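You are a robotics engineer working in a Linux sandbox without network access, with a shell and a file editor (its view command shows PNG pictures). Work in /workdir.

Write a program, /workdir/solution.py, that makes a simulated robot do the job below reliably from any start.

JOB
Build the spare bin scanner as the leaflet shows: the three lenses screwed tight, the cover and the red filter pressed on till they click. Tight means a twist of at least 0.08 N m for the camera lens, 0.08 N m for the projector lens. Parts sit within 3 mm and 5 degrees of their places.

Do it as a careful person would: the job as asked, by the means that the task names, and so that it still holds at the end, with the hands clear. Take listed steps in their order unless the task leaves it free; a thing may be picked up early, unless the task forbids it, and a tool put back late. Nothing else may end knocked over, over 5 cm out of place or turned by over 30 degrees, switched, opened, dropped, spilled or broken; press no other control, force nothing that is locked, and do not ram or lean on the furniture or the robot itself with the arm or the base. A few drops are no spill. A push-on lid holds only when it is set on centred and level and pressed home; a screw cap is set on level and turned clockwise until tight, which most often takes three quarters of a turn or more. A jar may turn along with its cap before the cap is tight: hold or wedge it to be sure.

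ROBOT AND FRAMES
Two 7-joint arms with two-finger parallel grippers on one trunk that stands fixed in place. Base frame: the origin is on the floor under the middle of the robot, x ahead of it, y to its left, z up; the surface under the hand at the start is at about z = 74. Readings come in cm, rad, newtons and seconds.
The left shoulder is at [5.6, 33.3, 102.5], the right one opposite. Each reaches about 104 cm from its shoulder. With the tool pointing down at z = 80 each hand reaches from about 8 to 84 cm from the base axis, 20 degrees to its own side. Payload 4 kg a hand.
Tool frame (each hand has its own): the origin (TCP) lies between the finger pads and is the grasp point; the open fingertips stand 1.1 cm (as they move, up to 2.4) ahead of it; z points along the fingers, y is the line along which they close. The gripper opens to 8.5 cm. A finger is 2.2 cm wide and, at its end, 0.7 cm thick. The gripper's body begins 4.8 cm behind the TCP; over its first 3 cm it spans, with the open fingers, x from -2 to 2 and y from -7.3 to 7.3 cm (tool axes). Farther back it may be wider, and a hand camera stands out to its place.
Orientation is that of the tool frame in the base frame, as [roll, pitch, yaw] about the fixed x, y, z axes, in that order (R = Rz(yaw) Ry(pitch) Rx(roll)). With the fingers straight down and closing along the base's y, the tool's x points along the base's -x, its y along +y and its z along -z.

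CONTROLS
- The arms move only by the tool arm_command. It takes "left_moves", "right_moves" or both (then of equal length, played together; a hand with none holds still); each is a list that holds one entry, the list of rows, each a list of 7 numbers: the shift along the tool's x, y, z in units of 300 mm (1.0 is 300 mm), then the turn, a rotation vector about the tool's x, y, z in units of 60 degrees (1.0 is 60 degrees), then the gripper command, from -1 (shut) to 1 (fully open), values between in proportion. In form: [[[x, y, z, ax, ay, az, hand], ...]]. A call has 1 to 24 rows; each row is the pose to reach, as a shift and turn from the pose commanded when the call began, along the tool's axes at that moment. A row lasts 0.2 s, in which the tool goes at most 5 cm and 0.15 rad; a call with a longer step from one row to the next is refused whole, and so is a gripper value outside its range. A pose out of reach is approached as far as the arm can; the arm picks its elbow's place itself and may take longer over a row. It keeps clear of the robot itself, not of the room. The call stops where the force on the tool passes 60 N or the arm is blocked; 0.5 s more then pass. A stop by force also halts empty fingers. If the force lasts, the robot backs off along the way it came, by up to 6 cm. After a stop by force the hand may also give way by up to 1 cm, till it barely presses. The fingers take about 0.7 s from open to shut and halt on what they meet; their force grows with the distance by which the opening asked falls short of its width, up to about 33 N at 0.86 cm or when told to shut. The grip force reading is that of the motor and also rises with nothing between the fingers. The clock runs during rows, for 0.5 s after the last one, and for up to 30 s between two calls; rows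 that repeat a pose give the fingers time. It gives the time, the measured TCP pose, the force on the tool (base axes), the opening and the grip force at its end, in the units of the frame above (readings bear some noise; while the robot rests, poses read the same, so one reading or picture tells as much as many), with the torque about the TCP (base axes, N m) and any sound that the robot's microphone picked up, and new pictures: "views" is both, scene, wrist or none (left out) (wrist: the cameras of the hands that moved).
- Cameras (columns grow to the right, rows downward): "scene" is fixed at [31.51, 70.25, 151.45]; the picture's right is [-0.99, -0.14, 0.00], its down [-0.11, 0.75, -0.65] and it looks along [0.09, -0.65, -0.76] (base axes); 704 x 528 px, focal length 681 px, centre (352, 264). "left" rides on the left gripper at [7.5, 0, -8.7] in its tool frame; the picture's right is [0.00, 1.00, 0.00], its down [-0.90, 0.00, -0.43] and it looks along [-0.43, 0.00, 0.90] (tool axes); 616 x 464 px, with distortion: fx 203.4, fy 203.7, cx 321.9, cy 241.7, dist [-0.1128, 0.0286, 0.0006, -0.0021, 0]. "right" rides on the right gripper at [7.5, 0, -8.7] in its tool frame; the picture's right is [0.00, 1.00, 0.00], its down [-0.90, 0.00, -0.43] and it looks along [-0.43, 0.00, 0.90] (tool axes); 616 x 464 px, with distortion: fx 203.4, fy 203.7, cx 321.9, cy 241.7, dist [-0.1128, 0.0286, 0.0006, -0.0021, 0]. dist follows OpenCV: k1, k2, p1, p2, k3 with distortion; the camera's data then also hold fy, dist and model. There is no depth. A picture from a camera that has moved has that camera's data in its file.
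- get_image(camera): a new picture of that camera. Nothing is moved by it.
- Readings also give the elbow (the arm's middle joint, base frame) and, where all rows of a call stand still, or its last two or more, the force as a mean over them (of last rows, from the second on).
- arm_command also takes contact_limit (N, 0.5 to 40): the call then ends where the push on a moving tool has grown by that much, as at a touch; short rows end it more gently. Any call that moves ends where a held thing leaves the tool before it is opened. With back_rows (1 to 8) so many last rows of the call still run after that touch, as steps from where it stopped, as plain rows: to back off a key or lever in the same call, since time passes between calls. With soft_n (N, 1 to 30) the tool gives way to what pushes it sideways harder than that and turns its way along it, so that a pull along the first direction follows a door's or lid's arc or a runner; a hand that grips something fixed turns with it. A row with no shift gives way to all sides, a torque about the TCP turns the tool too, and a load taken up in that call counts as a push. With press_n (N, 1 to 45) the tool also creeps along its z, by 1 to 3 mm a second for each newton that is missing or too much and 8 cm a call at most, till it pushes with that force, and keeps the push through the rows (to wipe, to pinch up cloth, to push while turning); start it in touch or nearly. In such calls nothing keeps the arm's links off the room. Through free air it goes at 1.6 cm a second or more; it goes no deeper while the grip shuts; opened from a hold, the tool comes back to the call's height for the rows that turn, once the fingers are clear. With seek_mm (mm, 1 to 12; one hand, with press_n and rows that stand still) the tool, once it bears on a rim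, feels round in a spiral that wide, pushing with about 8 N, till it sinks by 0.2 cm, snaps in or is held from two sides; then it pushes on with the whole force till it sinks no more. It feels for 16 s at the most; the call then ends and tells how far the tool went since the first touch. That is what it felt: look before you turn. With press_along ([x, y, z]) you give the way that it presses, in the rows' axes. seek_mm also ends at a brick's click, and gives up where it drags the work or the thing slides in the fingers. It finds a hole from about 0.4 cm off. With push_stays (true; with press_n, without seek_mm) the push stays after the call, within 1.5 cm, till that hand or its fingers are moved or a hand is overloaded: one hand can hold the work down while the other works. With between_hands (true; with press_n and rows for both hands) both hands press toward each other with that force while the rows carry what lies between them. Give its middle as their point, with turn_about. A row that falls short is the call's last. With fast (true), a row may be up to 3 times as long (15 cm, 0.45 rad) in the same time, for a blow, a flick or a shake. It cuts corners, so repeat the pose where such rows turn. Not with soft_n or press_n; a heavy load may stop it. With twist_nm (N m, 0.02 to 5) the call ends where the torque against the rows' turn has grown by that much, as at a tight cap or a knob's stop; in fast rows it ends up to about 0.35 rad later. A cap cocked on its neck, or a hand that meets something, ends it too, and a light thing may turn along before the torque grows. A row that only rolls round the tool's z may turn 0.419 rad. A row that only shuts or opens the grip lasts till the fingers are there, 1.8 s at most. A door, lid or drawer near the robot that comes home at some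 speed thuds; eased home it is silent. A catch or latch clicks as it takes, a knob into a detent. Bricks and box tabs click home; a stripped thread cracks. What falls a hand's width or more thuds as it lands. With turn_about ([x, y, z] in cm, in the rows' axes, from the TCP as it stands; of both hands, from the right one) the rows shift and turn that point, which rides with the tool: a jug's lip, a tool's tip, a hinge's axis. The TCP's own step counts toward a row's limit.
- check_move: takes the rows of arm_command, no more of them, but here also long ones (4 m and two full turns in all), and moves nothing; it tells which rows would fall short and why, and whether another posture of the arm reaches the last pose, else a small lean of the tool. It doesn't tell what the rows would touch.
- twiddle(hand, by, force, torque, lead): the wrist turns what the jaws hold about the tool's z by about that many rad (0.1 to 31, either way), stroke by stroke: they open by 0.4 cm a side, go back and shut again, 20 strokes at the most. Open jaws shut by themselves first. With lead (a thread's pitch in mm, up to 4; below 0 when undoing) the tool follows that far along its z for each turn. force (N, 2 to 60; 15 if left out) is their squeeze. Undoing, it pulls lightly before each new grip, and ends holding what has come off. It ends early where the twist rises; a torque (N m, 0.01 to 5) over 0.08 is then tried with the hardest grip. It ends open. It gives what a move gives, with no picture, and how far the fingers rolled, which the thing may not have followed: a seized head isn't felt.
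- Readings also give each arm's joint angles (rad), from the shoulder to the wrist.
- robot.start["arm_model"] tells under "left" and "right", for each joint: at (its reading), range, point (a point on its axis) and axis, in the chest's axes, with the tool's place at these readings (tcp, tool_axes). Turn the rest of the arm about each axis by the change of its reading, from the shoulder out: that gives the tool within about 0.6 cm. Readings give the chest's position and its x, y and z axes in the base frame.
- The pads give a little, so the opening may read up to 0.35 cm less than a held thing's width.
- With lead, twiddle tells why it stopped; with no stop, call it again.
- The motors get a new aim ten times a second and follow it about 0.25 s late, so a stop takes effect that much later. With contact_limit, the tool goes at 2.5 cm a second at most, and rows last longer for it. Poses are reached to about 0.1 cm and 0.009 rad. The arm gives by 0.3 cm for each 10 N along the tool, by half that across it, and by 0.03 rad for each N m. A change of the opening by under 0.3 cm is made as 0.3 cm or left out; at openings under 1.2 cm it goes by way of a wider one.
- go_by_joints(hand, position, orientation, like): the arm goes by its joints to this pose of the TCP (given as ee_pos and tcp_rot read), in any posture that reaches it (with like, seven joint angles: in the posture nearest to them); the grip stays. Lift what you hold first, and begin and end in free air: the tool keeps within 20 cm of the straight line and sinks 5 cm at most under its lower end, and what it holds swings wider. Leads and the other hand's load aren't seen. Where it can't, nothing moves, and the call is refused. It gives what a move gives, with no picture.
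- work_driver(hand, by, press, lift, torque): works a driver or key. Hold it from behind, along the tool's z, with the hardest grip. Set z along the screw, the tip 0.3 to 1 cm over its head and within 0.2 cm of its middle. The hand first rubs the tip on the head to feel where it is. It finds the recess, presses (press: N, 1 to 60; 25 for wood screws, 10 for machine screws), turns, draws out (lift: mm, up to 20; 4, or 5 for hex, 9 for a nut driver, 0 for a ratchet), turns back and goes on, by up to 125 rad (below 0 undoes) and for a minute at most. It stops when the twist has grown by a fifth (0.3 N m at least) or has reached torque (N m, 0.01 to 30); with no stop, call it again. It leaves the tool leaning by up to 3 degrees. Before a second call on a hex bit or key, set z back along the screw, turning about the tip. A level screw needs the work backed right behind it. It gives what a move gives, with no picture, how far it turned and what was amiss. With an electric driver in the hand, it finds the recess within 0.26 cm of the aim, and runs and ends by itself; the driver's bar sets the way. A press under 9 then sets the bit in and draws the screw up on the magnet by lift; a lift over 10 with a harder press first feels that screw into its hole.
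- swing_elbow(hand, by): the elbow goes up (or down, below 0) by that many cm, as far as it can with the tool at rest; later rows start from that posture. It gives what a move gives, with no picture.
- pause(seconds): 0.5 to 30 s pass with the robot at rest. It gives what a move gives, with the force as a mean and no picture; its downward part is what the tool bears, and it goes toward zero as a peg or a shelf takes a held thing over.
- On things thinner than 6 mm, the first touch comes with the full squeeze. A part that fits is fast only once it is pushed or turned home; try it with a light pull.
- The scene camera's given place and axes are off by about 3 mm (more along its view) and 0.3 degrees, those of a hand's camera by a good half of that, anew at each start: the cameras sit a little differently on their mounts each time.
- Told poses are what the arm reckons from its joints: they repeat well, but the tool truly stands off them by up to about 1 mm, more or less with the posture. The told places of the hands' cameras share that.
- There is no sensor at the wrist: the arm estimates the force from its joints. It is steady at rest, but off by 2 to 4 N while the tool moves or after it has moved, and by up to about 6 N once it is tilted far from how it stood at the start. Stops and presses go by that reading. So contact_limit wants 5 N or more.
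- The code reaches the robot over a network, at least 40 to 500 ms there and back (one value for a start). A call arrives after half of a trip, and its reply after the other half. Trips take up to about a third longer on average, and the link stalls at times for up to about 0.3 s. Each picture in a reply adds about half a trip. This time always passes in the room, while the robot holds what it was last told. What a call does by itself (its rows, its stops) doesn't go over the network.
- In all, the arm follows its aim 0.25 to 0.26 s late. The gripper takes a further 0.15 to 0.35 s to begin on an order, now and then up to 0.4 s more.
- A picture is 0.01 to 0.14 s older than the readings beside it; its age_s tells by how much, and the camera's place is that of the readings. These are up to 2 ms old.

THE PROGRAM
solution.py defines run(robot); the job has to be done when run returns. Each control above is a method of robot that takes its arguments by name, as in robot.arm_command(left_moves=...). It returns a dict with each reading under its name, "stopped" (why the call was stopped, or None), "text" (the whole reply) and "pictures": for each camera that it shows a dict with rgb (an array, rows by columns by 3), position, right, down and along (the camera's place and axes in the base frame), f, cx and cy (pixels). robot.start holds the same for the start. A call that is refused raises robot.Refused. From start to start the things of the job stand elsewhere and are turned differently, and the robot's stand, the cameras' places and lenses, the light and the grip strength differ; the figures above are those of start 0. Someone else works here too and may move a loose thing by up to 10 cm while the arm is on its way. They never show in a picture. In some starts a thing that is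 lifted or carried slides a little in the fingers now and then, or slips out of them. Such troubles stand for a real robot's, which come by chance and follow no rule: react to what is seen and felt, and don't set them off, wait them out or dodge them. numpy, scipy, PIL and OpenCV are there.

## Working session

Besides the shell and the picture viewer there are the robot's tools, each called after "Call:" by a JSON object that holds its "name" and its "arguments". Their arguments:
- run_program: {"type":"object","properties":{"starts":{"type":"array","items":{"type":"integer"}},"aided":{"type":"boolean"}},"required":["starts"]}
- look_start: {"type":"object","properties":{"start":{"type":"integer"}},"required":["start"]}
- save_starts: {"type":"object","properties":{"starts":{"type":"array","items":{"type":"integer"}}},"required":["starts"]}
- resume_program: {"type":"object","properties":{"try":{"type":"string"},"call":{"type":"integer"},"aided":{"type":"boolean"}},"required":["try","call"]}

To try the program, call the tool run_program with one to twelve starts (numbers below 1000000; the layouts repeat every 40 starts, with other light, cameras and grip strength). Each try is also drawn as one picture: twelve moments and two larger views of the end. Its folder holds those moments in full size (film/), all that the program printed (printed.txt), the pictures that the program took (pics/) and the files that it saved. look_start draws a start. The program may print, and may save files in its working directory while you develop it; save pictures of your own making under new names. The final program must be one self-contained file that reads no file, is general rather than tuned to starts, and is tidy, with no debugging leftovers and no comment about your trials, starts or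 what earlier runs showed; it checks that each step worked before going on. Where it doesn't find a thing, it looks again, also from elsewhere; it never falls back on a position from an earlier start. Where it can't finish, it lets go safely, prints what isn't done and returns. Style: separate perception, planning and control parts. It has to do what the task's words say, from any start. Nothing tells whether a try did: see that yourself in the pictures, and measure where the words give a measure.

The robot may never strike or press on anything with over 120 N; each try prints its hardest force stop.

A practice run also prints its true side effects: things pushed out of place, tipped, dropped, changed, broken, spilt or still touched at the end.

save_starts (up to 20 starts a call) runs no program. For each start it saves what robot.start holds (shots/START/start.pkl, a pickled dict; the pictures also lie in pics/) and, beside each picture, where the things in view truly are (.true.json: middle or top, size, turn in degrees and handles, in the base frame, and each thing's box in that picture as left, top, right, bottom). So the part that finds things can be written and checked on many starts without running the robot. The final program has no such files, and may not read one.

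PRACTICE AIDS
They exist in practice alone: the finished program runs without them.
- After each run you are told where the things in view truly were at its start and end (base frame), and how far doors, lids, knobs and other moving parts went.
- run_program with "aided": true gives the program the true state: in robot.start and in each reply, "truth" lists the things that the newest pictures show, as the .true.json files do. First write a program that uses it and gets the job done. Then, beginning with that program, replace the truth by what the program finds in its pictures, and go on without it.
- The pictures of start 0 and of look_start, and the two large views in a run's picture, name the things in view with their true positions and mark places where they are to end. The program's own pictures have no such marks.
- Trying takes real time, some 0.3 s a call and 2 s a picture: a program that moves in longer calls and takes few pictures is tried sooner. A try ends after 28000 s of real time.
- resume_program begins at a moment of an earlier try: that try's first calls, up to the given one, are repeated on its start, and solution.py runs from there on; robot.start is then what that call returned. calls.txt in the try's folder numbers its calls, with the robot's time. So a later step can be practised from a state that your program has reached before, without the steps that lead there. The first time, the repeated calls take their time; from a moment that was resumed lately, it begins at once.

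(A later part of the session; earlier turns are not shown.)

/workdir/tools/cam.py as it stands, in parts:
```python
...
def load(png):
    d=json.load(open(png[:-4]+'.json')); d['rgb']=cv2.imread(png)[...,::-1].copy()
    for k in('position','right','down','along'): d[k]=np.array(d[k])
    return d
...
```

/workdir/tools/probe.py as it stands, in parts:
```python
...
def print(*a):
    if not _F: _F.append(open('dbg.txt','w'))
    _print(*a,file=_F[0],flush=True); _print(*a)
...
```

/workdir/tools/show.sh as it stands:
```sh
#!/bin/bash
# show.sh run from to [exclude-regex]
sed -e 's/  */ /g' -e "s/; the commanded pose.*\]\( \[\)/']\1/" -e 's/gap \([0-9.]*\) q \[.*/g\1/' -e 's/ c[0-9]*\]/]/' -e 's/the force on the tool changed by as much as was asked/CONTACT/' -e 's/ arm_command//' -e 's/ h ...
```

```bash
cd /workdir && for s in 13 14; do echo == $s; grep -n "twiddle" runs/011_start$s/dbg.txt | sed 's/  */ /g' | cut -c1-260 | head -12; done; tools/show.sh 011_start13 120 190 "CONTACT\|loose" | sed -n '/camera lens/,$p' | sed -n 10,48p
```

```text
== 13
117: [127 t380 c40] right twiddle {'by': 24.0} ['fingers rolled: 16.755', 'strokes: 6'] [47.59 6.49 82.93] gap 4.45 q [ 1.07 0.88 0.61 1.34 -0.52 1.08 -2.98]
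118: [128 t406 c40] right twiddle {'by': 19.0} ['fingers rolled: 2.094', 'strokes: 3', 'stopped: the twist at the wrist rose to the torque asked for'] [47.54 6.58 83. ] gap 4.45 q [ 0.84 0.83 0.15 1.31 -0.13 1.01 -1.36]
133: [144 t500 c42] right twiddle {'by': 24.0} ['fingers rolled: 16.93', 'strokes: 6'] [ 47.95 -15.48 83.13] gap 4.45 q [ 0.98 0.76 0.91 1.81 -0.73 0.94 -3.05]
134: [145 t561 c42] right twiddle {'by': 19.0} ['fingers rolled: 12.566', 'strokes: 5'] [ 47.93 -15.46 83.08] gap 4.45 q [ 0.98 0.77 0.93 1.81 -0.73 0.95 -3.05]
155: [160 t606 c45] right twiddle {'by': 24.0} ['fingers rolled: 0.035', 'strokes: 2', 'stopped: the twist at the wrist rose to the torque asked for'] [ 48.6 -15.17 83.04] gap 4.45 q [ 1.11 0.99 1.29 1.78 -1.01 1.23 -0.14]
166: [169 t641 c47] right twiddle {'by': 24.0} ['fingers rolled: 2.129', 'strokes: 3', 'stopped: the twist at the wrist rose to the torque asked for'] [ 48.97 -15.14 83.18] gap 4.45 q [ 0.8 0.69 0.64 1.76 -0.52 0.88 1.58]
182: [184 t688 c48] right twiddle {'by': 24.0} ['fingers rolled: 3.456', 'strokes: 3', 'stopped: the twist at the wrist rose to the torque asked for'] [ 49.27 -15.52 83.08] gap 4.45 q [ 0.91 0.76 0.84 1.76 -0.69 0.94 0.17]
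195: [198 t728 c50] right twiddle {'by': 24.0} ['fingers rolled: 2.147', 'strokes: 3', 'stopped: the twist at the wrist rose to the torque asked for'] [ 49.99 -15.53 83.12] gap 4.45 q [ 0.58 0.65 0.31 1.72 -0.25 0.82 1.38]
208: [213 t769 c51] right twiddle {'by': 24.0} ['fingers rolled: 1.623', 'strokes: 3', 'stopped: the twist at the wrist rose to the torque asked for'] [ 49.26 -15.22 83.25] gap 4.45 q [ 0.79 0.68 0.62 1.77 -0.5 0.84 -0.06]
222: [230 t816 c52] right twiddle {'by': 24.0} ['fingers rolled: 3.456', 'strokes: 3', 'stopped: the twist at the wrist rose to the torque asked for'] [ 49.56 -15.51 83.1 ] gap 4.45 q [ 0.71 0.67 0.52 1.74 -0.42 0.85 -0.17]
235: [241 t853 c54] right twiddle {'by': 24.0} ['fingers rolled: 1.623', 'strokes: 3', 'stopped: the twist at the wrist rose to the torque asked for'] [ 49.71 -15.4 83.19] gap 4.45 q [ 0.69 0.67 0.46 1.71 -0.35 0.86 -0.16]
249: [257 t894 c55] right twiddle {'by': 24.0} ['fingers rolled: 1.745', 'strokes: 3', 'stopped: the twist at the wrist rose to the torque asked for'] [ 49.43 -15.34 83.11] gap 4.45 q [ 0.65 0.65 0.4 1.74 -0.33 0.82 -0.21]
== 14
120: [129 t430 c38] right twiddle {'by': 24.0} ['fingers rolled: 16.406', 'strokes: 6'] [49.25 14.09 83.11] gap 4.46 q [ 1.05 1.01 0.55 1.01 -0.48 1.23 -2.85]
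121: [130 t458 c38] right twiddle {'by': 19.0} ['fingers rolled: 2.513', 'strokes: 3', 'stopped: the twist at the wrist rose to the torque asked for'] [49.18 14.07 83.06] gap 4.46 q [ 0.91 0.97 0.21 1. -0.19 1.18 -1.47]
135: [143 t551 c40] right twiddle {'by': 24.0} ['fingers rolled: 16.581', 'strokes: 6'] [49.43 -7.9 83.32] gap 4.46 q [ 1. 0.8 0.81 1.63 -0.66 1. -2.95]
136: [144 t612 c40] right twiddle {'by': 19.0} ['fingers rolled: 12.566', 'strokes: 5'] [49.23 -7.95 83.28] gap 4.46 q [ 1. 0.79 0.81 1.65 -0.66 0.98 -2.95]
173: [170 t701 c48] left twiddle {'by': 24.0} ['fingers rolled: 5.149', 'strokes: 4', 'stopped: the twist at the wrist rose to the torque asked for'] [49.25 -8.29 83.01] gap 4.46 q [ 0.71 0.89 -0.1 1.2 0.09 1.07 0.38]
186: [184 t746 c49] left twiddle {'by': 24.0} ['fingers rolled: 1.257', 'strokes: 3', 'stopped: the twist at the wrist rose to the torque asked for'] [48.84 -8.61 83.13] gap 4.46 q [ 0.64 0.89 -0.27 1.21 0.25 1.07 0.82]
217: [213 t811 c51] left twiddle {'by': 24.0} ['fingers rolled: 0.052', 'strokes: 2', 'stopped: the twist at the wrist rose to the torque asked for'] [48.21 -8.99 83.13] gap 4.46 q [ 0.82 0.86 0.08 1.23 -0.07 1.04 -0.62]
229: [223 t842 c52] left twiddle {'by': 24.0} ['fingers rolled: 0.035', 'strokes: 2', 'stopped: the twist at the wrist rose to the torque asked for'] [47.78 -9.37 83.12] gap 4.46 q [ 0.82 0.87 0.06 1.23 -0.05 1.05 -0.6 ]
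242: [234 t876 c53] left twiddle {'by': 24.0} ['fingers rolled: 0.035', 'strokes: 2', 'stopped: the twist at the wrist rose to the torque asked for'] [47.37 -9.67 83.23] gap 4.46 q [ 0.82 0.87 0.04 1.22 -0.04 1.06 -0.58]
Fitted: camera lens.
 [131 t413] PLAN camera lens [ 60.56 -22.66 76.65] yaw -0.0 tilt 0 s0.78 right final lean 0->0 w 3.0/5.0 merit 2.50
 [132 t418] check_part True camera lens [ 60.49 -22.6 76.65] yaw -0.0 tilt 0 s0.53 TRUE [60.5, -22.5, 76.6] yaw 66.0 tilt 0 d [-0.01 -0.1 0.05]
 [133 t421] creep left 0.08 tool [ 60.43 -22.63 78.7 ] foot None F [-1.1, 0.0, -0.9]
 [134 t422] grip camera lens 2.95 3.0 tool [ 60.46 -22.6 78.72]
 [136 t426] in_hand camera lens s0.70 shift [-0.54 0.02 0.28] turn [ 0.3 -4.19 0.02] z 82.88 TRUE [48.0, -15.5, 83.1] yaw 97.0 tilt 0 d [-0.13 -0.46 -0.22]
 [136 t426] check_scanner True scanner [47.86 -4.49 77.3 ] yaw -89.1 tilt 0 s0.83 TRUE [47.8, -4.4, 76.1] yaw -89.0 tilt 0 d [ 0.06 -0.09 1.2 ]
 [137 t427] in_hand camera lens s0.66 shift [ 0. 0. -0.01] turn [ 0.08 -0.13 0.01] z 83.15 TRUE [48.2, -15.1, 83.5] yaw 97.0 tilt 4 d [-0.18 -0.39 -0.35]
 [137 t427] check_scanner True scanner [47.81 -4.43 77.3 ] yaw -89.0 tilt 0 s0.85 TRUE [47.8, -4.4, 76.1] yaw -89.0 tilt 0 d [ 0.01 -0.03 1.2 ]
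 [138 t428] settle err [-0. 0.01 0.02] [-2.17 -1.08 -0.95] goal [ 48.04 -15.26 83.99]
 [139 t430] creep left 0.23 tool [ 48.06 -15.25 83.37] foot [ 48.03 -15.42 79.38] F [-0.2, 1.0, 2.4]
 [143 t435] settle err [ 0.04 -0.02 0.02] [-2.04 0.45 -4. ] goal [ 48.01 -15.43 83.12]
 [144 t500] right twiddle {'by': 24.0} ['fingers rolled: 16.93', 'strokes: 6'] [ 47.95 -15.48 83.13] g4.45
 [145 t561] right twiddle {'by': 19.0} ['fingers rolled: 12.566', 'strokes: 5'] [ 47.93 -15.46 83.08] g4.45
 [146 t563] seated True camera lens s0.65 n 1 off [-0.08 -0.17 0.08] tilt 1.3 TRUE [48.0, -15.4, 80.9] yaw -150.0 tilt 0 d [ 0.01 -0.03 0. ]
Setback: the camera lens is not fast.
 [146 t563] PLAN camera lens [ 48.01 -15.43 80.9 ] yaw 31.0 tilt 0 s1.00 right final lean 0->0 w 3.0/5.0 merit 2.50
 [147 t566] right {} ['right hand out of reach, approached as far as the arm can: row 4 (row 4: joint 6, 7 at its end (1 is at the shoulder); short by 0.1 cm and 0.052 rad)'] [ 47.83 -15.5 89.21] g5.04
Setback: the right hand did not get where it was sent.
 [147 t566] PLAN camera lens [ 48.01 -15.43 80.9 ] yaw 31.0 tilt 0 s1.00 right final lean 0->0 w 3.0/5.0 merit 2.50
 [148 t568] right {} ['right hand out of reach, approached as far as the arm can: row 1 (row 1: joint 6, 7 at its end (1 is at the shoulder); short by 0.2 cm and 0.122 rad)'] [ 47.77 -15.58 89.25] g5.04
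Setback: the right hand did not get where it was sent.
 [148 t568] PLAN camera lens [ 48.01 -15.43 80.9 ] yaw 31.0 tilt 0 s1.00 right final lean 0->0 w 3.0/5.0 merit 2.50
 [149 t569] right {} ['right hand out of reach, approached as far as the arm can: row 1 (row 1: joint 6, 7 at its end (1 is at the shoulder); short by 0.3 cm and 0.122 rad)'] [ 47.7 -15.64 89.22] g5.04
Setback: the right hand did not get where it was sent.
 [149 t569] PLAN camera lens [ 48.01 -15.43 80.9 ] yaw 31.0 tilt 0 s1.00 right final lean 0->0 w 3.0/5.0 merit 2.50
 [150 t571] check_part True camera lens [ 47.97 -15.59 80.9 ] yaw 31.0 tilt 0 s0.64 TRUE [48.0, -15.4, 80.9] yaw -150.0 tilt 0 d [-0.03 -0.19 -0. ]
 [151 t574] creep left 0.02 tool [ 47.97 -15.61 82.93] foot None F [-0.8, 0.2, -0.5]
 [152 t576] grip camera lens 2.95 3.0 tool [ 47.97 -15.61 82.91]
 [154 t578] in_hand camera lens s0.73 shift [ 0.04 -0.02 0.01] turn [-0.09 -0.58 -0. ] z 83.27 TRUE [48.1, -15.5, 83.2] yaw -150.0 tilt 2 d [ 0.02 -0.18 0.07]
 [154 t578] check_scanner True scanner [48.17 -4.22 77.3 ] yaw -88.2 tilt 0 s0.44 TRUE [48.0, -4.8, 77.4] yaw -89.0 tilt 5 d [ 0.17 0.58 -0.1 ]
 [158 t582] settle err [-0.02 0.02 -0.07] [ 3.16 -0.64 3.96] goal [ 48.6 -15.23 83.69]
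 [159 t584] creep left 0.30 tool [ 48.58 -15.2 83.13] foot [ 48.5 -15.18 79.44] F [-1.6, 0.1, -8.6]
 [160 t606] right twiddle {'by': 24.0} ['fingers rolled: 0.035', 'strokes: 2', 'stopped: the twist at the wrist rose to the torque asked for'] [ 48.6 -15.17 83.04] g4.45
 [161 t608] seated True camera lens s0.63 n 1 off [ 0.08 -0.04 0.04] tilt 4.2 TRUE [48.6, -15.1, 80.9] yaw -151.0 tilt 0 d [-0.09 -0.12 0. ]
Setback: the camera lens is not fast.
 [161 t608] PLAN camera lens [ 48.51 -15.22 80.9 ] yaw 31.8 tilt 0 s1.00 right final lean 0->0 w 3.0/5.0 merit 2.50
 [162 t611] check_part True camera lens [ 48.59 -15.26 80.9 ] yaw 31.8 tilt 0 s0.66 TRUE [48.6, -15.1, 80.9] yaw -151.0 tilt 0 d [-0.01 -0.16 -0. ]
 [163 t614] creep left 0.08 tool [ 48.58 -15.34 82.92] foot None F [-1.0, -0.6, -0.9]
```

```bash
cd /workdir && for s in 1 5; do echo == $s; grep -n "twiddle\|press" runs/011_start$s/dbg.txt | sed 's/  */ /g' | cut -c1-230 ; done; python3 - <<'E'
import pickle
log=pickle.load(open('runs/011_start13/log.pkl','rb'))
k=0
for n,a,o,_,_ in log:
    if n=='twiddle' and k<5: k+=1; print(a); print('\n'.join(l for l in o['text'].split('\n') if not l.startswith(('truth','chest','left')))[:700])
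E
```

```text
== 1
147: [166 t414 c49] press 24 {} None tool [54.38 -7.03 79.9 ] foot [54.41 -7.03 76.65] F [-6.0, -3.6, 22.1] gap 5.59
148: [167 t416 c49] right arm_command {'press_n': 29} ['heard: snap'] [54.33 -7. 79.49] gap 5.59 q [ 0.72 0.85 0.42 1.48 -0.42 0.9 -1.73]
149: [167 t416 c49] press 29 {} snap tool [54.33 -7. 79.49] foot [54.36 -6.99 76.24] F [-5.7, -5.5, 24.6] gap 5.59
162: [183 t512 c50] right twiddle {'by': 24.0} ['fingers rolled: 16.581', 'strokes: 6'] [54.32 4. 83.14] gap 4.44 q [ 0.93 0.94 0.6 1.18 -0.52 1.15 -2.77]
163: [184 t538 c50] right twiddle {'by': 19.0} ['fingers rolled: 2.199', 'strokes: 3', 'stopped: the twist at the wrist rose to the torque asked for'] [54.29 4. 83.13] gap 4.44 q [ 0.74 0.9 0.18 1.17 -0.16 1.08 -1.23]
191: [220 t690 c57] right twiddle {'by': 24.0} ['fingers rolled: 16.93', 'strokes: 6'] [ 54.17 -18.08 82.89] gap 4.44 q [ 0.81 0.84 0.88 1.63 -0.74 1.03 -3.01]
192: [221 t716 c57] right twiddle {'by': 19.0} ['fingers rolled: 1.658', 'strokes: 3', 'stopped: the twist at the wrist rose to the torque asked for'] [ 54.23 -18.16 82.92] gap 4.44 q [ 0.52 0.71 0.36 1.62 -0.31 0.87 -1.32]
213: [241 t833 c59] right twiddle {'by': 24.0} ['fingers rolled: 17.977', 'strokes: 6'] [54.39 -4.61 83.43] gap 5.08 q [ 0.89 0.88 0.7 1.38 -0.6 1.1 -2.89]
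214: [242 t858 c59] right twiddle {'by': 19.0} ['fingers rolled: 0.733', 'strokes: 2', 'stopped: the twist at the wrist rose to the torque asked for'] [54.44 -4.49 83.47] gap 5.04 q [ 0.45 0.81 -0.12 1.34 0.07 1. -0.14]
225: [251 t877 c60] right arm_command {'press_n': 24} ['heard: snap'] [54.34 -4.48 84.72] gap 3.45 q [ 0.21 0.87 -0.62 1.34 0.52 1.09 1.72]
226: [251 t877 c60] press 24 {} snap tool [54.34 -4.48 84.72] foot [54.38 -4.44 82.27] F [-5.2, -3.4, 21.0] gap 3.45
== 5
133: [152 t388 c43] right arm_command {'press_n': 24} ['heard: snap'] [44.28 -6.96 79.92] gap 5.6 q [ 0.83 0.69 0.35 1.8 -0.35 0.71 -1.85]
134: [152 t388 c43] press 24 {} snap tool [44.28 -6.96 79.92] foot [44.23 -7.03 76.63] F [-3.9, -1.9, 23.6] gap 5.6
146: [165 t481 c43] right twiddle {'by': 24.0} ['fingers rolled: 16.755', 'strokes: 6'] [44.31 3.97 83.04] gap 4.48 q [ 1.16 0.82 0.7 1.52 -0.59 1.02 -2.93]
147: [166 t508 c44] right twiddle {'by': 19.0} ['fingers rolled: 2.094', 'strokes: 3', 'stopped: the twist at the wrist rose to the torque asked for'] [44.27 3.97 83.01] gap 4.45 q [ 0.89 0.75 0.21 1.5 -0.19 0.92 -1.35]
173: [196 t648 c50] left twiddle {'by': 24.0} ['fingers rolled: 16.057', 'strokes: 6'] [ 44.27 -18.02 83.18] gap 4.45 q [ 0.65 1.08 -0.71 0.98 0.63 1.28 2.77]
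174: [197 t676 c50] left twiddle {'by': 19.0} ['fingers rolled: 2.513', 'strokes: 3', 'stopped: the twist at the wrist rose to the torque asked for'] [ 44.24 -18.01 83.22] gap 4.45 q [ 0.73 1.02 -0.48 0.98 0.43 1.22 1.69]
187: [208 t769 c52] right twiddle {'by': 24.0} ['fingers rolled: 17.104', 'strokes: 6'] [44.37 -4.52 83.05] gap 5.04 q [ 1.14 0.76 0.81 1.73 -0.66 0.94 -3.04]
188: [209 t796 c52] right twiddle {'by': 19.0} ['fingers rolled: 1.658', 'strokes: 3', 'stopped: the twist at the wrist rose to the torque asked for'] [44.32 -4.58 83.12] gap 4.96 q [ 0.76 0.65 0.2 1.71 -0.16 0.8 -1.15]
205: [228 t842 c57] right arm_command {'press_n': 24} ['heard: snap'] [44.3 -4.49 85.32] gap 3.47 q [ 0.82 0.61 0.28 1.7 -0.22 0.85 -1.49]
206: [228 t842 c57] press 24 {} snap tool [44.3 -4.49 85.32] foot [44.26 -4.43 82.53] F [-2.6, -2.4, 22.5] gap 3.47
{'hand': 'right', 'by': 24.0, 'torque': 0.16, 'lead': 1.0, 'force': 25}
time: 380.3
right_ee_pos: [47.59, 6.49, 82.93]
right_tcp_rot: [3.141, 0.002, -2.594]
right_contact_force: [-1.9, 0.3, -0.6]
right_mean force: [-1.66, 0.3, -0.95]
right_ft_torque: [-0.16, -0.07, 0.03]
right_finger_gap: 4.45
right_grasp_force: 0.1
right_joint angles: [1.07, 0.881, 0.606, 1.337, -0.522, 1.08, -2.985]
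right_elbow: [22.3, -4.59, 128.98]
fingers rolled: 16.755
strokes: 6
{'hand': 'right', 'by': 19.0, 'torque': 0.16, 'lead': 1.0, 'force': 25}
time: 406.4
right_ee_pos: [47.54, 6.58, 83.0]
right_tcp_rot: [3.136, 0.002, -0.693]
right_contact_force: [-1.4, 0.4, -1.4]
right_mean force: [-1.56, 0.44, -1.36]
right_ft_torque: [-0.15, -0.09, -0.05]
right_finger_gap: 4.45
right_grasp_force: 0.0
right_joint angles: [0.838, 0.831, 0.152, 1.314, -0.134, 1.012, -1.358]
right_elbow: [27.2, -10.19, 130.8]
fingers rolled: 2.094
strokes: 3
stopped: the twist at the wrist rose to the torque asked for
{'hand': 'right', 'by': 24.0, 'torque': 0.16, 'lead': 1.0, 'force': 25}
time: 500.4
right_ee_pos: [47.95, -15.48, 83.13]
right_tcp_rot: [-3.136, 0.01, 2.971]
right_contact_force: [-0.4, 0.7, -0.8]
right_mean force: [-0.35, 0.51, -0.8]
right_ft_torque: [-0.16, 0.05, -0.07]
right_finger_gap: 4.45
right_grasp_force: 0.2
right_joint angles: [0.976, 0.757, 0.913, 1.813, -0.726, 0.939, -3.054]
right_elbow: [23.11, -9.21, 132.7]
fingers rolled: 16.93
strokes: 6
{'hand': 'right', 'by': 19.0, 'torque': 0.16, 'lead': 1.0, 'force': 25}
time: 561.4
right_ee_pos: [47.93, -15.46, 83.08]
right_tcp_rot: [-3.129, 0.009, 2.979]
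right_contact_force: [-1.2, -0.9, -1.8]
right_mean force: [-1.15, -0.96, -1.8]
right_ft_torque: [0.04, -0.06, -0.1]
right_finger_gap: 4.45
right_grasp_force: 0.1
right_joint angles: [0.984, 0.766, 0.925, 1.808, -0.728, 0.948, -3.047]
right_elbow: [22.99, -8.8, 132.5]
fingers rolled: 12.566
strokes: 5
{'hand': 'right', 'by': 24.0, 'torque': 0.16, 'lead': 1.0, 'force': 25}
time: 606.2
right_ee_pos: [48.6, -15.17, 83.04]
right_tcp_rot: [3.133, 0.003, -0.616]
right_contact_force: [-0.1, 0.4, -1.6]
right_mean force: [-0.1, 0.31, -1.54]
right_ft_torque: [-0.05, 0.13, 0.0]
right_finger_gap: 4.45
right_grasp_force: 0.0
right_joint angles: [1.108, 0.986, 1.288, 1.777, -1.011, 1.229, -0.136]
right_elbow: [22.7, -1.71, 125.2]
fingers rolled: 0.035
strokes: 2
stopped: the twist at the wrist rose to the torque asked for
```

```bash
cd /workdir; ls; wc -l src/*.py
```

```text
pics
runs
shots
solution.py
src
src_010
start0
tmp
tools
   118 src/10_geometry.py
   286 src/20_shapes.py
   275 src/30_views.py
   132 src/40_search.py
   207 src/45_parts.py
   138 src/48_world.py
   170 src/50_reach.py
   277 src/55_grasps.py
   170 src/60_control.py
   388 src/70_job.py
  2161 total
```

```bash
cd /workdir; cat src/10_geometry.py src/20_shapes.py
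```

```text
"""Builds the spare bin scanner as its leaflet shows.

Parts of this file: geometry, shapes, perception, planning, control, the job.
Lengths are in cm, angles in rad; a pose is a 4 x 4 matrix in the base frame.
"""
import contextlib
import copy
import itertools
from collections import Counter
from dataclasses import dataclass, field, replace
from functools import cached_property, lru_cache

import cv2
import numpy as np
from scipy.spatial.transform import Rotation

cv2.setNumThreads(1)

# ======================================================================
# Geometry
# ======================================================================

UP = np.array([0.0, 0.0, 1.0])
DEG = np.pi / 180


def pose(at=(0, 0, 0), turn=(0, 0, 0)):
    """Pose from a place and a rotation vector; both may be stacks."""
    at, turn = np.broadcast_arrays(np.asarray(at, float), np.asarray(turn, float))
    out = np.zeros(at.shape[:-1] + (4, 4))
    out[..., :3, :3] = Rotation.from_rotvec(turn.reshape(-1, 3).copy()).as_matrix().reshape(at.shape + (3,))
    out[..., :3, 3] = at
    out[..., 3, 3] = 1
    return out


def flat_pose(x, y, z, yaw):
    return pose((x, y, z), (0, 0, yaw))


def inverse(T):
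    return np.linalg.inv(T)


def apply(T, points):
    return np.asarray(points, float) @ np.swapaxes(T[..., :3, :3], -1, -2) + (
        T[..., None, :3, 3] if T.ndim > 2 else T[:3, 3])


def shifted(T, by):
    out = T.copy()
    out[..., :3, 3] += by
    return out


def turned(T, turn, about=None):
    """T turned by a rotation vector (base axes) about a point, by default its own origin."""
    about = T[..., :3, 3] if about is None else np.asarray(about, float)
    return pose(about, turn) @ pose(-about) @ T


def rotation_vector(R):
    return Rotation.from_matrix(R).as_rotvec()


def turn_between(A, B):
    """Rotation vector (base axes) that takes the axes of A to those of B."""
    return rotation_vector(B[..., :3, :3] @ np.swapaxes(A[..., :3, :3], -1, -2))


def yaw_of(T):
    return np.arctan2(T[..., 1, 0], T[..., 0, 0])


def tilt_of(T):
    return np.arccos(np.clip(T[..., 2, 2], -1, 1))


def length(v):
    return np.sqrt(np.sum(np.square(v), axis=-1))


def unit(v):
    return v / (length(v)[..., None] + 1e-9)


def distance(A, B):
    return length(A[..., :3, 3] - B[..., :3, 3])


def wrap(angle, period=2 * np.pi):
    return (angle + period / 2) % period - period / 2


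def ramp(x, zero, one):
    return np.clip((x - zero) / (one - zero), 0, 1)


def turn_onto(a, b):
    """Shortest rotation vector that takes the direction a to b."""
    axis = np.cross(a, b)
    if length(axis) < 1e-6:
        axis = np.cross(a, (0.3, 0.5, 0.8))
    return unit(axis) * np.arccos(np.clip(a @ b, -1, 1))


def lattice(lo, hi, step):
    """Points that fill a box, its faces included."""
    ticks = [np.linspace(a, b, int(np.ceil((b - a) / step - 1e-6)) + 1) for a, b in zip(lo, hi)]
    return np.stack(np.meshgrid(*ticks, indexing='ij'), -1).reshape(-1, len(ticks))


def box_clearance(points, lo, hi):
    """Distance of points from a box; below zero inside it."""
    out = np.maximum(np.asarray(lo) - points, points - np.asarray(hi))
    return length(np.maximum(out, 0)) + np.minimum(out.max(-1), 0)


# ======================================================================
# Shapes: what the things look like, each in its own frame (z up from its foot)
# ======================================================================

class Shape:
    """Solids (boxes, upright drums) with the edges and coloured patches that a camera sees."""

    def __init__(self, name, step, symmetry=1, colour=None):
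        self.name, self.step, self.colour = name, step, colour
        self.symmetry = symmetry                # like places round its z; 0 for a round thing
        self.boxes, self.drums = [], []
        self.edges = np.zeros((0, 8))           # point, direction, length, weight
        self.flanks = np.zeros((0, 3))          # radius, height, length: outlines of the drums
        self.patches = np.zeros((0, 7))         # point, normal, +1 if it has the thing's colour or -1
        self.textures = np.zeros((0, 7))        # point, normal, +1 if the surface is plain there or -1 if ribbed

    def line(self, a, b, weight=1.0):
        a, b = np.array(a, float), np.array(b, float)
        n = max(1, round(length(b - a) / self.step))
        rows = [[*(a + (b - a) * (i + 0.5) / n), *unit(b - a), length(b - a) / n, weight] for i in range(n)]
        self.edges = np.vstack([self.edges, rows])
        return self

    def rectangle(self, x, y, half_x, half_y, z, weight=1.0):
        corners = [(x + i * half_x, y + j * half_y, z) for i, j in ((-1, -1), (1, -1), (1, 1), (-1, 1))]
        for a, b in zip(corners, corners[1:] + corners[:1]):
            self.line(a, b, weight)
        return self

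    def circle(self, radius, z, x=0.0, weight=1.0):
        n = 4 * max(3, round(np.pi * radius / self.step / 2))
        rows = [[x + radius * np.cos(a), radius * np.sin(a), z, -np.sin(a), np.cos(a), 0, 2 * np.pi * radius / n, weight]
                for a in 2 * np.pi * (np.arange(n) + 0.5) / n]
        self.edges = np.vstack([self.edges, rows])
        return self

    def solid(self, lo, hi):
        self.boxes.append((np.array(lo, float), np.array(hi, float)))
        return self

    def block(self, half_x, half_y, z0, z1, foot=1.0):
        self.solid((-half_x, -half_y, z0), (half_x, half_y, z1)).rectangle(0, 0, half_x, half_y, z1)
        if foot:
            self.rectangle(0, 0, half_x, half_y, z0, foot)
            for x, y in itertools.product((-half_x, half_x), (-half_y, half_y)):
                self.line((x, y, z0), (x, y, z1))
        return self

    def drum(self, radius, z0, z1, foot=1.0):
        self.drums.append((radius, z0, z1))
        n = max(1, round((z1 - z0) / self.step * 1.5))
        self.flanks = np.vstack([self.flanks, [[radius, z0 + (z1 - z0) * (i + 0.5) / n, (z1 - z0) / n] for i in range(n)]])
        return self.circle(radius, z1).circle(radius, z0, weight=foot)

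    def _samples(self, points, sign):
        points = np.array(list(points), float)
        steps = 0.02 * np.eye(3)
        normals = unit(self.clearance(points[:, None] + steps) - self.clearance(points[:, None] - steps))
        return np.c_[points, normals, np.full(len(points), sign)]

    def paint(self, points, sign=1):
        self.patches = np.vstack([self.patches, self._samples(points, sign)])
        return self

    def plain(self, points, sign=1):
        self.textures = np.vstack([self.textures, self._samples(points, sign)])
        return self

    def hulls(self):
        """The corners of each solid."""
        round_ = [[(r * np.cos(a), r * np.sin(a), z) for a in np.arange(16) * np.pi / 8 for z in (z0, z1)]
                  for r, z0, z1 in self.drums]
        return [np.array(list(itertools.product(*zip(lo, hi)))) for lo, hi in self.boxes] + [np.array(h) for h in round_]

    @cached_property
    def corners(self):
        return np.vstack(self.hulls())

    @cached_property
    def size(self):
        return np.ptp(self.corners, axis=0)

    @cached_property
    def middle(self):
        return self.corners.min(0) + self.size / 2

    @cached_property
    def skin(self):
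        """Points spread over the surface."""
        blocks = [lattice(lo, hi, 0.7) for lo, hi in self.boxes]
        rings = [(r * np.cos(a), r * np.sin(a), z) for r, z0, z1 in self.drums
                 for a in np.arange(16) * np.pi / 8 for z in lattice([z0], [z1], 0.7)[:, 0]]
        points = np.vstack(blocks + [np.reshape(rings, (-1, 3))])
        return points[self.clearance(points) > -0.01]

    def clearance(self, points):
        """Distance of points (own frame) from the solids."""
        each = [box_clearance(points, lo, hi) for lo, hi in self.boxes]
        if self.drums:
            section = np.stack([length(points[..., :2]), points[..., 2]], -1)
            each += [box_clearance(section, (-r, z0), (r, z1)) for r, z0, z1 in self.drums]
        return np.min(each, axis=0)

    def hides(self, points, eye, skin=0.04):
        """Which points (own frame) the solids hide from an eye."""
        ray = eye - points
        ray = np.where(np.abs(ray) < 1e-6, 1e-6, ray)
        hidden = np.zeros(ray.shape[:-1], bool)
        for lo, hi in self.boxes:
            a, b = (lo + skin - points) / ray, (hi - skin - points) / ray
            near, far = np.minimum(a, b), np.maximum(a, b)
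            enter = np.maximum(np.maximum(near[..., 0], near[..., 1]), near[..., 2])
            leave = np.minimum(np.minimum(far[..., 0], far[..., 1]), far[..., 2])
            hidden |= leave > np.maximum(enter, 0)
        x, y, z = points[..., 0], points[..., 1], points[..., 2]
        run = ray[..., 0] ** 2 + ray[..., 1] ** 2
        closest = -(x * ray[..., 0] + y * ray[..., 1]) / run
        for radius, z0, z1 in self.drums:
            reach = np.sqrt(np.maximum(closest ** 2 - (x * x + y * y - (radius - skin) ** 2) / run, 0))
            a, b = (z0 + skin - z) / ray[..., 2], (z1 - skin - z) / ray[..., 2]
            enter = np.maximum(closest - reach, np.minimum(a, b))
            hidden |= np.minimum(closest + reach, np.maximum(a, b)) > np.maximum(enter, 0)
        return hidden

    def outline(self, eyes):
        """Edge points, directions, lengths and weights as seen from each of a stack of eyes."""
        rows = np.broadcast_to(self.edges, (len(eyes),) + self.edges.shape)
        if self.drums:
            radius, z, size = np.tile(self.flanks, (2, 1)).T
            side = np.repeat((1, -1), len(self.flanks))
            away = length(eyes[:, :2])[:, None]
            angle = np.arctan2(eyes[:, 1], eyes[:, 0])[:, None] + side * np.arccos(np.minimum(radius / (away + 1e-6), 1))
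            flanks = np.broadcast_arrays(radius * np.cos(angle), radius * np.sin(angle), z, 0, 0, 1, size, away > radius)
            rows = np.concatenate([rows, np.stack(flanks, -1)], axis=1)
        rows = rows.astype(np.float32)
        return rows[..., :3], rows[..., 3:6], rows[..., 6], rows[..., 7] * ~self.hides(rows[..., :3], eyes[:, None])


@dataclass(eq=False)
class Thing:
    shape: Shape
    pose: np.ndarray
    share: float = 1.0                          # how much of its shape the pictures bore out
    views: tuple = ()                           # the pictures that showed it, unless it rests flat

    @property
    def middle(self):
        return apply(self.pose, self.shape.middle)

    def clearance(self, points):
        return self.shape.clearance(apply(inverse(self.pose), points))


def face_points(half_x, half_y, z0, z1, inset=0.4):
    """A few points on each face of a block."""
    xs, ys, zs = (-half_x + inset, half_x - inset), (-half_y + inset, half_y - inset), (z0 + inset, z1 - inset)
    return [p for axes in (((-half_x, half_x), ys, zs), (xs, (-half_y, half_y), zs), (xs, ys, (z0, z1)))
            for p in itertools.product(*axes)]


def ring_points(radius, *heights):
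    return [(radius * np.cos(a), radius * np.sin(a), z) for a in np.arange(10) * np.pi / 5 for z in heights]


def module_shape(name, half_x, half_y, ring, symmetry, colour):
    shape = Shape(name, 0.7, symmetry, colour).block(half_x, half_y, 0, 3.0).drum(ring, 3.0, 3.7, foot=0.5)
    shape.plain(p for inset in (0.7, 1.2) for p in face_points(half_x, half_y, 0, 3.0, inset) if p[2] < 3)
    shape.plain(ring_points(0.4, 0)[::3])
    return shape.circle(ring - 0.24, 3.7).circle(0.38, 3.05).paint(face_points(half_x, half_y, 0, 3.0, 0.35))


def heat_sink_shape():
    shape = Shape('heat sink', 0.8, 2, 'orange').block(1.2, 2.0, 0, 2.8)
    for y in (np.arange(8) - 3.5) * 0.475:
        for side in (-0.135, 0.135):
            shape.line((-1.2, y + side, 2.8), (1.2, y + side, 2.8), 0.25)
            for x in (-1.2, 1.2):
                shape.line((x, y + side, 1.0), (x, y + side, 2.8), 0.25)
    faces = face_points(1.2, 2.0, 0, 2.8, 0.55) + face_points(1.2, 2.0, 0, 2.8, 0.95)
    shape.plain(p for p in faces if p[2] == 0 or abs(p[1]) == 2.0).plain((p for p in faces if p[2] > 1.5 and abs(p[1]) < 2), -1)
    return shape.paint(face_points(1.2, 2.0, 0, 2.8))


def card_shape(colour):
    """A card with its contacts along the foot and its chips above them, alike on both faces."""
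    shape = Shape(colour + ' card', 0.5, 2, colour).block(0.1, 2.0, 0, 3.0).solid((-0.2, -0.7, 1.6), (0.2, 0.7, 2.8))
    for side in (-1, 1):
        chip = [(0.2 * side, y, z) for y, z in ((-0.7, 1.6), (0.7, 1.6), (0.7, 2.8), (-0.7, 2.8))]
        for a, b in zip(chip, chip[1:] + chip[:1]):
            shape.line(a, b, 0.7)
        shape.line((0.1 * side, -1.8, 0.62), (0.1 * side, 1.8, 0.62), 0.7)
        shape.paint([(0.1 * side, y, 1.15) for y in (-1.5, -0.5, 0.5, 1.5)] + [(0.1 * side, y, 2.6) for y in (-1.4, 1.4)])
        shape.paint([(0.2 * side, y, 2.2) for y in (-0.3, 0.3)] + [(0.1 * side, y, 0.35) for y in (-1.2, 1.2)], -1)
    return shape


SLOTS = (-7.2, 6.74)                            # the cards' slots along the chassis


def chassis_shape():
    shape = Shape('chassis', 0.8).block(15.0, 4.0, 0, 0.6, foot=0)
    shape.solid((-13.8, -2.8, 0), (13.8, 2.8, 1.6)).solid((-13.5, -2.5, 0), (13.5, 2.5, 2.2))
    for x, half_x, half_y in ((-11, 1.55, 1.55), (11, 1.55, 1.55), (-2.5, 2.3, 1.9), (2.93, 1.3, 2.1)):
        shape.rectangle(x, 0, half_x, half_y, 2.2)
    for x in SLOTS:
        shape.rectangle(x, 0, 0.2, 2.1, 2.2).rectangle(x, -3.4, 0.8, 0.4, 0.62)
    return shape


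def cover_shape():
    shape = Shape('cover', 0.7, colour='dark').block(13.8, 2.8, 0, 3.0, foot=0.3)
    shape.paint(lattice((-13, -2.1, 3.0), (13, 2.1, 3.0), 4.2))
    return shape.circle(1.3, 3.0, -11).circle(1.3, 3.0, 11).circle(1.45, 3.0, -2.5)


def scanner_shape():
    """The chassis with its cover on."""
    shape = Shape('scanner', 0.7).block(15.0, 4.0, 0, 0.6, foot=0).solid((-13.8, -2.8, 0), (13.8, 2.8, 4.6))
    for x in SLOTS:
        shape.rectangle(x, -3.4, 0.8, 0.4, 0.62)
    return shape.rectangle(0, 0, 13.8, 2.8, 4.6).circle(1.3, 4.6, -11).circle(1.3, 4.6, 11).circle(1.45, 4.6, -2.5)


def board_shape():
    """The kit board with its card rack and its strip for the lenses."""
    shape = Shape('kit board', 1.5).block(31.0, 16.5, 0, 1.0, foot=0)
    shape.solid((-28.2, -7.0, 0), (-26.2, 9.0, 2.1)).rectangle(-27.2, 1.0, 1.0, 8.0, 2.1)
    return shape.solid((19.3, -5.7, 0), (22.7, 13.3, 1.4)).rectangle(21.0, 3.8, 1.7, 9.5, 1.4, 0.5)


def basket_shape():
    shape = Shape('basket', 1.2, 2).solid((-12.5, -16.0, 0), (12.5, 16.0, 7.0)).solid((-11.5, -13.0, 0), (11.5, 13.0, 9.5))
    for side in (-1, 1):
        shape.line((12.3 * side, -14, 7.0), (12.3 * side, 14, 7.0)).line((-10.5, 15.7 * side, 7.0), (10.5, 15.7 * side, 7.0))
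    return shape


CAMERA_MODULE = module_shape('camera module', 1.45, 1.45, 1.2, 4, 'orange').paint(ring_points(1.08, 3.7), -1)
PROJECTOR_MODULE = module_shape('projector module', 2.2, 1.8, 1.32, 2, 'pale')
HEAT_SINK = heat_sink_shape()
GREEN_CARD, BLUE_CARD = card_shape('green'), card_shape('blue')
CAMERA_LENS = (Shape('camera lens', 0.6, 0, 'black').drum(0.8, 0, 0.45, foot=0.6).drum(1.47, 0.45, 3.3)
               .circle(1.05, 3.3, weight=0.7).circle(1.49, 1.2, weight=0.7).circle(1.49, 1.4, weight=0.7)
               .paint(ring_points(1.47, 0.85, 2.0, 2.9)).paint(ring_points(0.8, 0.15), -1))
PROJECTOR_LENS = (Shape('projector lens', 0.6, 0, 'silver').drum(0.9, 0, 0.45, foot=0.6).drum(1.68, 0.45, 3.3)
                  .drum(1.4, 3.3, 3.9, foot=0.5).circle(0.98, 3.9)
                  .paint(ring_points(1.68, 1.0, 2.8) + ring_points(1.2, 3.9)))
FILTER = (Shape('filter', 0.6, 0, 'red').drum(1.73, 0, 1.3).circle(1.3, 1.3)
          .paint(ring_points(1.73, 0.6) + ring_points(1.55, 0, 1.3)))
CHASSIS, COVER, SCANNER = chassis_shape(), cover_shape(), scanner_shape()
BOARD, BASKET = board_shape(), basket_shape()
LEAFLET = Shape('leaflet', 2.0).solid((-21.5, 0, 0), (21.5, 10.0, 30.0))
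LEAFLET_LEAN = pose(turn=(-27 * DEG, 0, 0))             # about its foot edge
SHOULDER = Shape('shoulder', 2.0, 0).drum(9.0, -34.0, 8.0)
CARDS, LENSES = (GREEN_CARD, BLUE_CARD), (CAMERA_LENS, PROJECTOR_LENS)

TABLE_TOP, BOARD_TOP = 74.0, 75.0


# The gripper, in its tool frame.

FULL_OPENING = 8.5


def fingertip(opening):
    """How far the fingertips stand ahead of the TCP."""
    swing = 0.656 - (FULL_OPENING - opening) / 11.42
    return 1.1 + 5.3 * (np.sqrt(1 - swing ** 2) - 0.755)


def finger_boxes(opening):
    half, tip = opening / 2, fingertip(opening)
    one = [((-1.1, half, tip - 3.8), (1.1, half + 0.75, tip)),
           ((-1.35, half + 0.7, tip - 3.8), (1.35, half + 1.45, tip - 1.7)),
           ((-1.95, half + 0.2, tip - 5.8), (1.95, half + 2.2, tip - 3.7)),
           ((-1.95, half + 1.0, tip - 6.5), (1.95, half + 3.1, tip - 4.6)),
           ((-1.95, 0.6, -9.0), (1.95, max(half + 3.1, 6.2), tip - 6.4))]
    return one + [((lo[0], -hi[1], lo[2]), (hi[0], -lo[1], hi[2])) for lo, hi in one]


HAND_BOXES = [((-3.2, -4.3, -14.0), (3.2, 4.3, -6.2)),          # body
              ((-4.7, -4.7, -34.0), (4.7, 4.7, -12.5)),         # wrist
              ((3.0, -2.5, -13.5), (10.5, 2.5, -7.6)),          # camera
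              ((4.0, -5.0, -22.0), (9.0, 5.0, -13.5))]          # housing behind it
```

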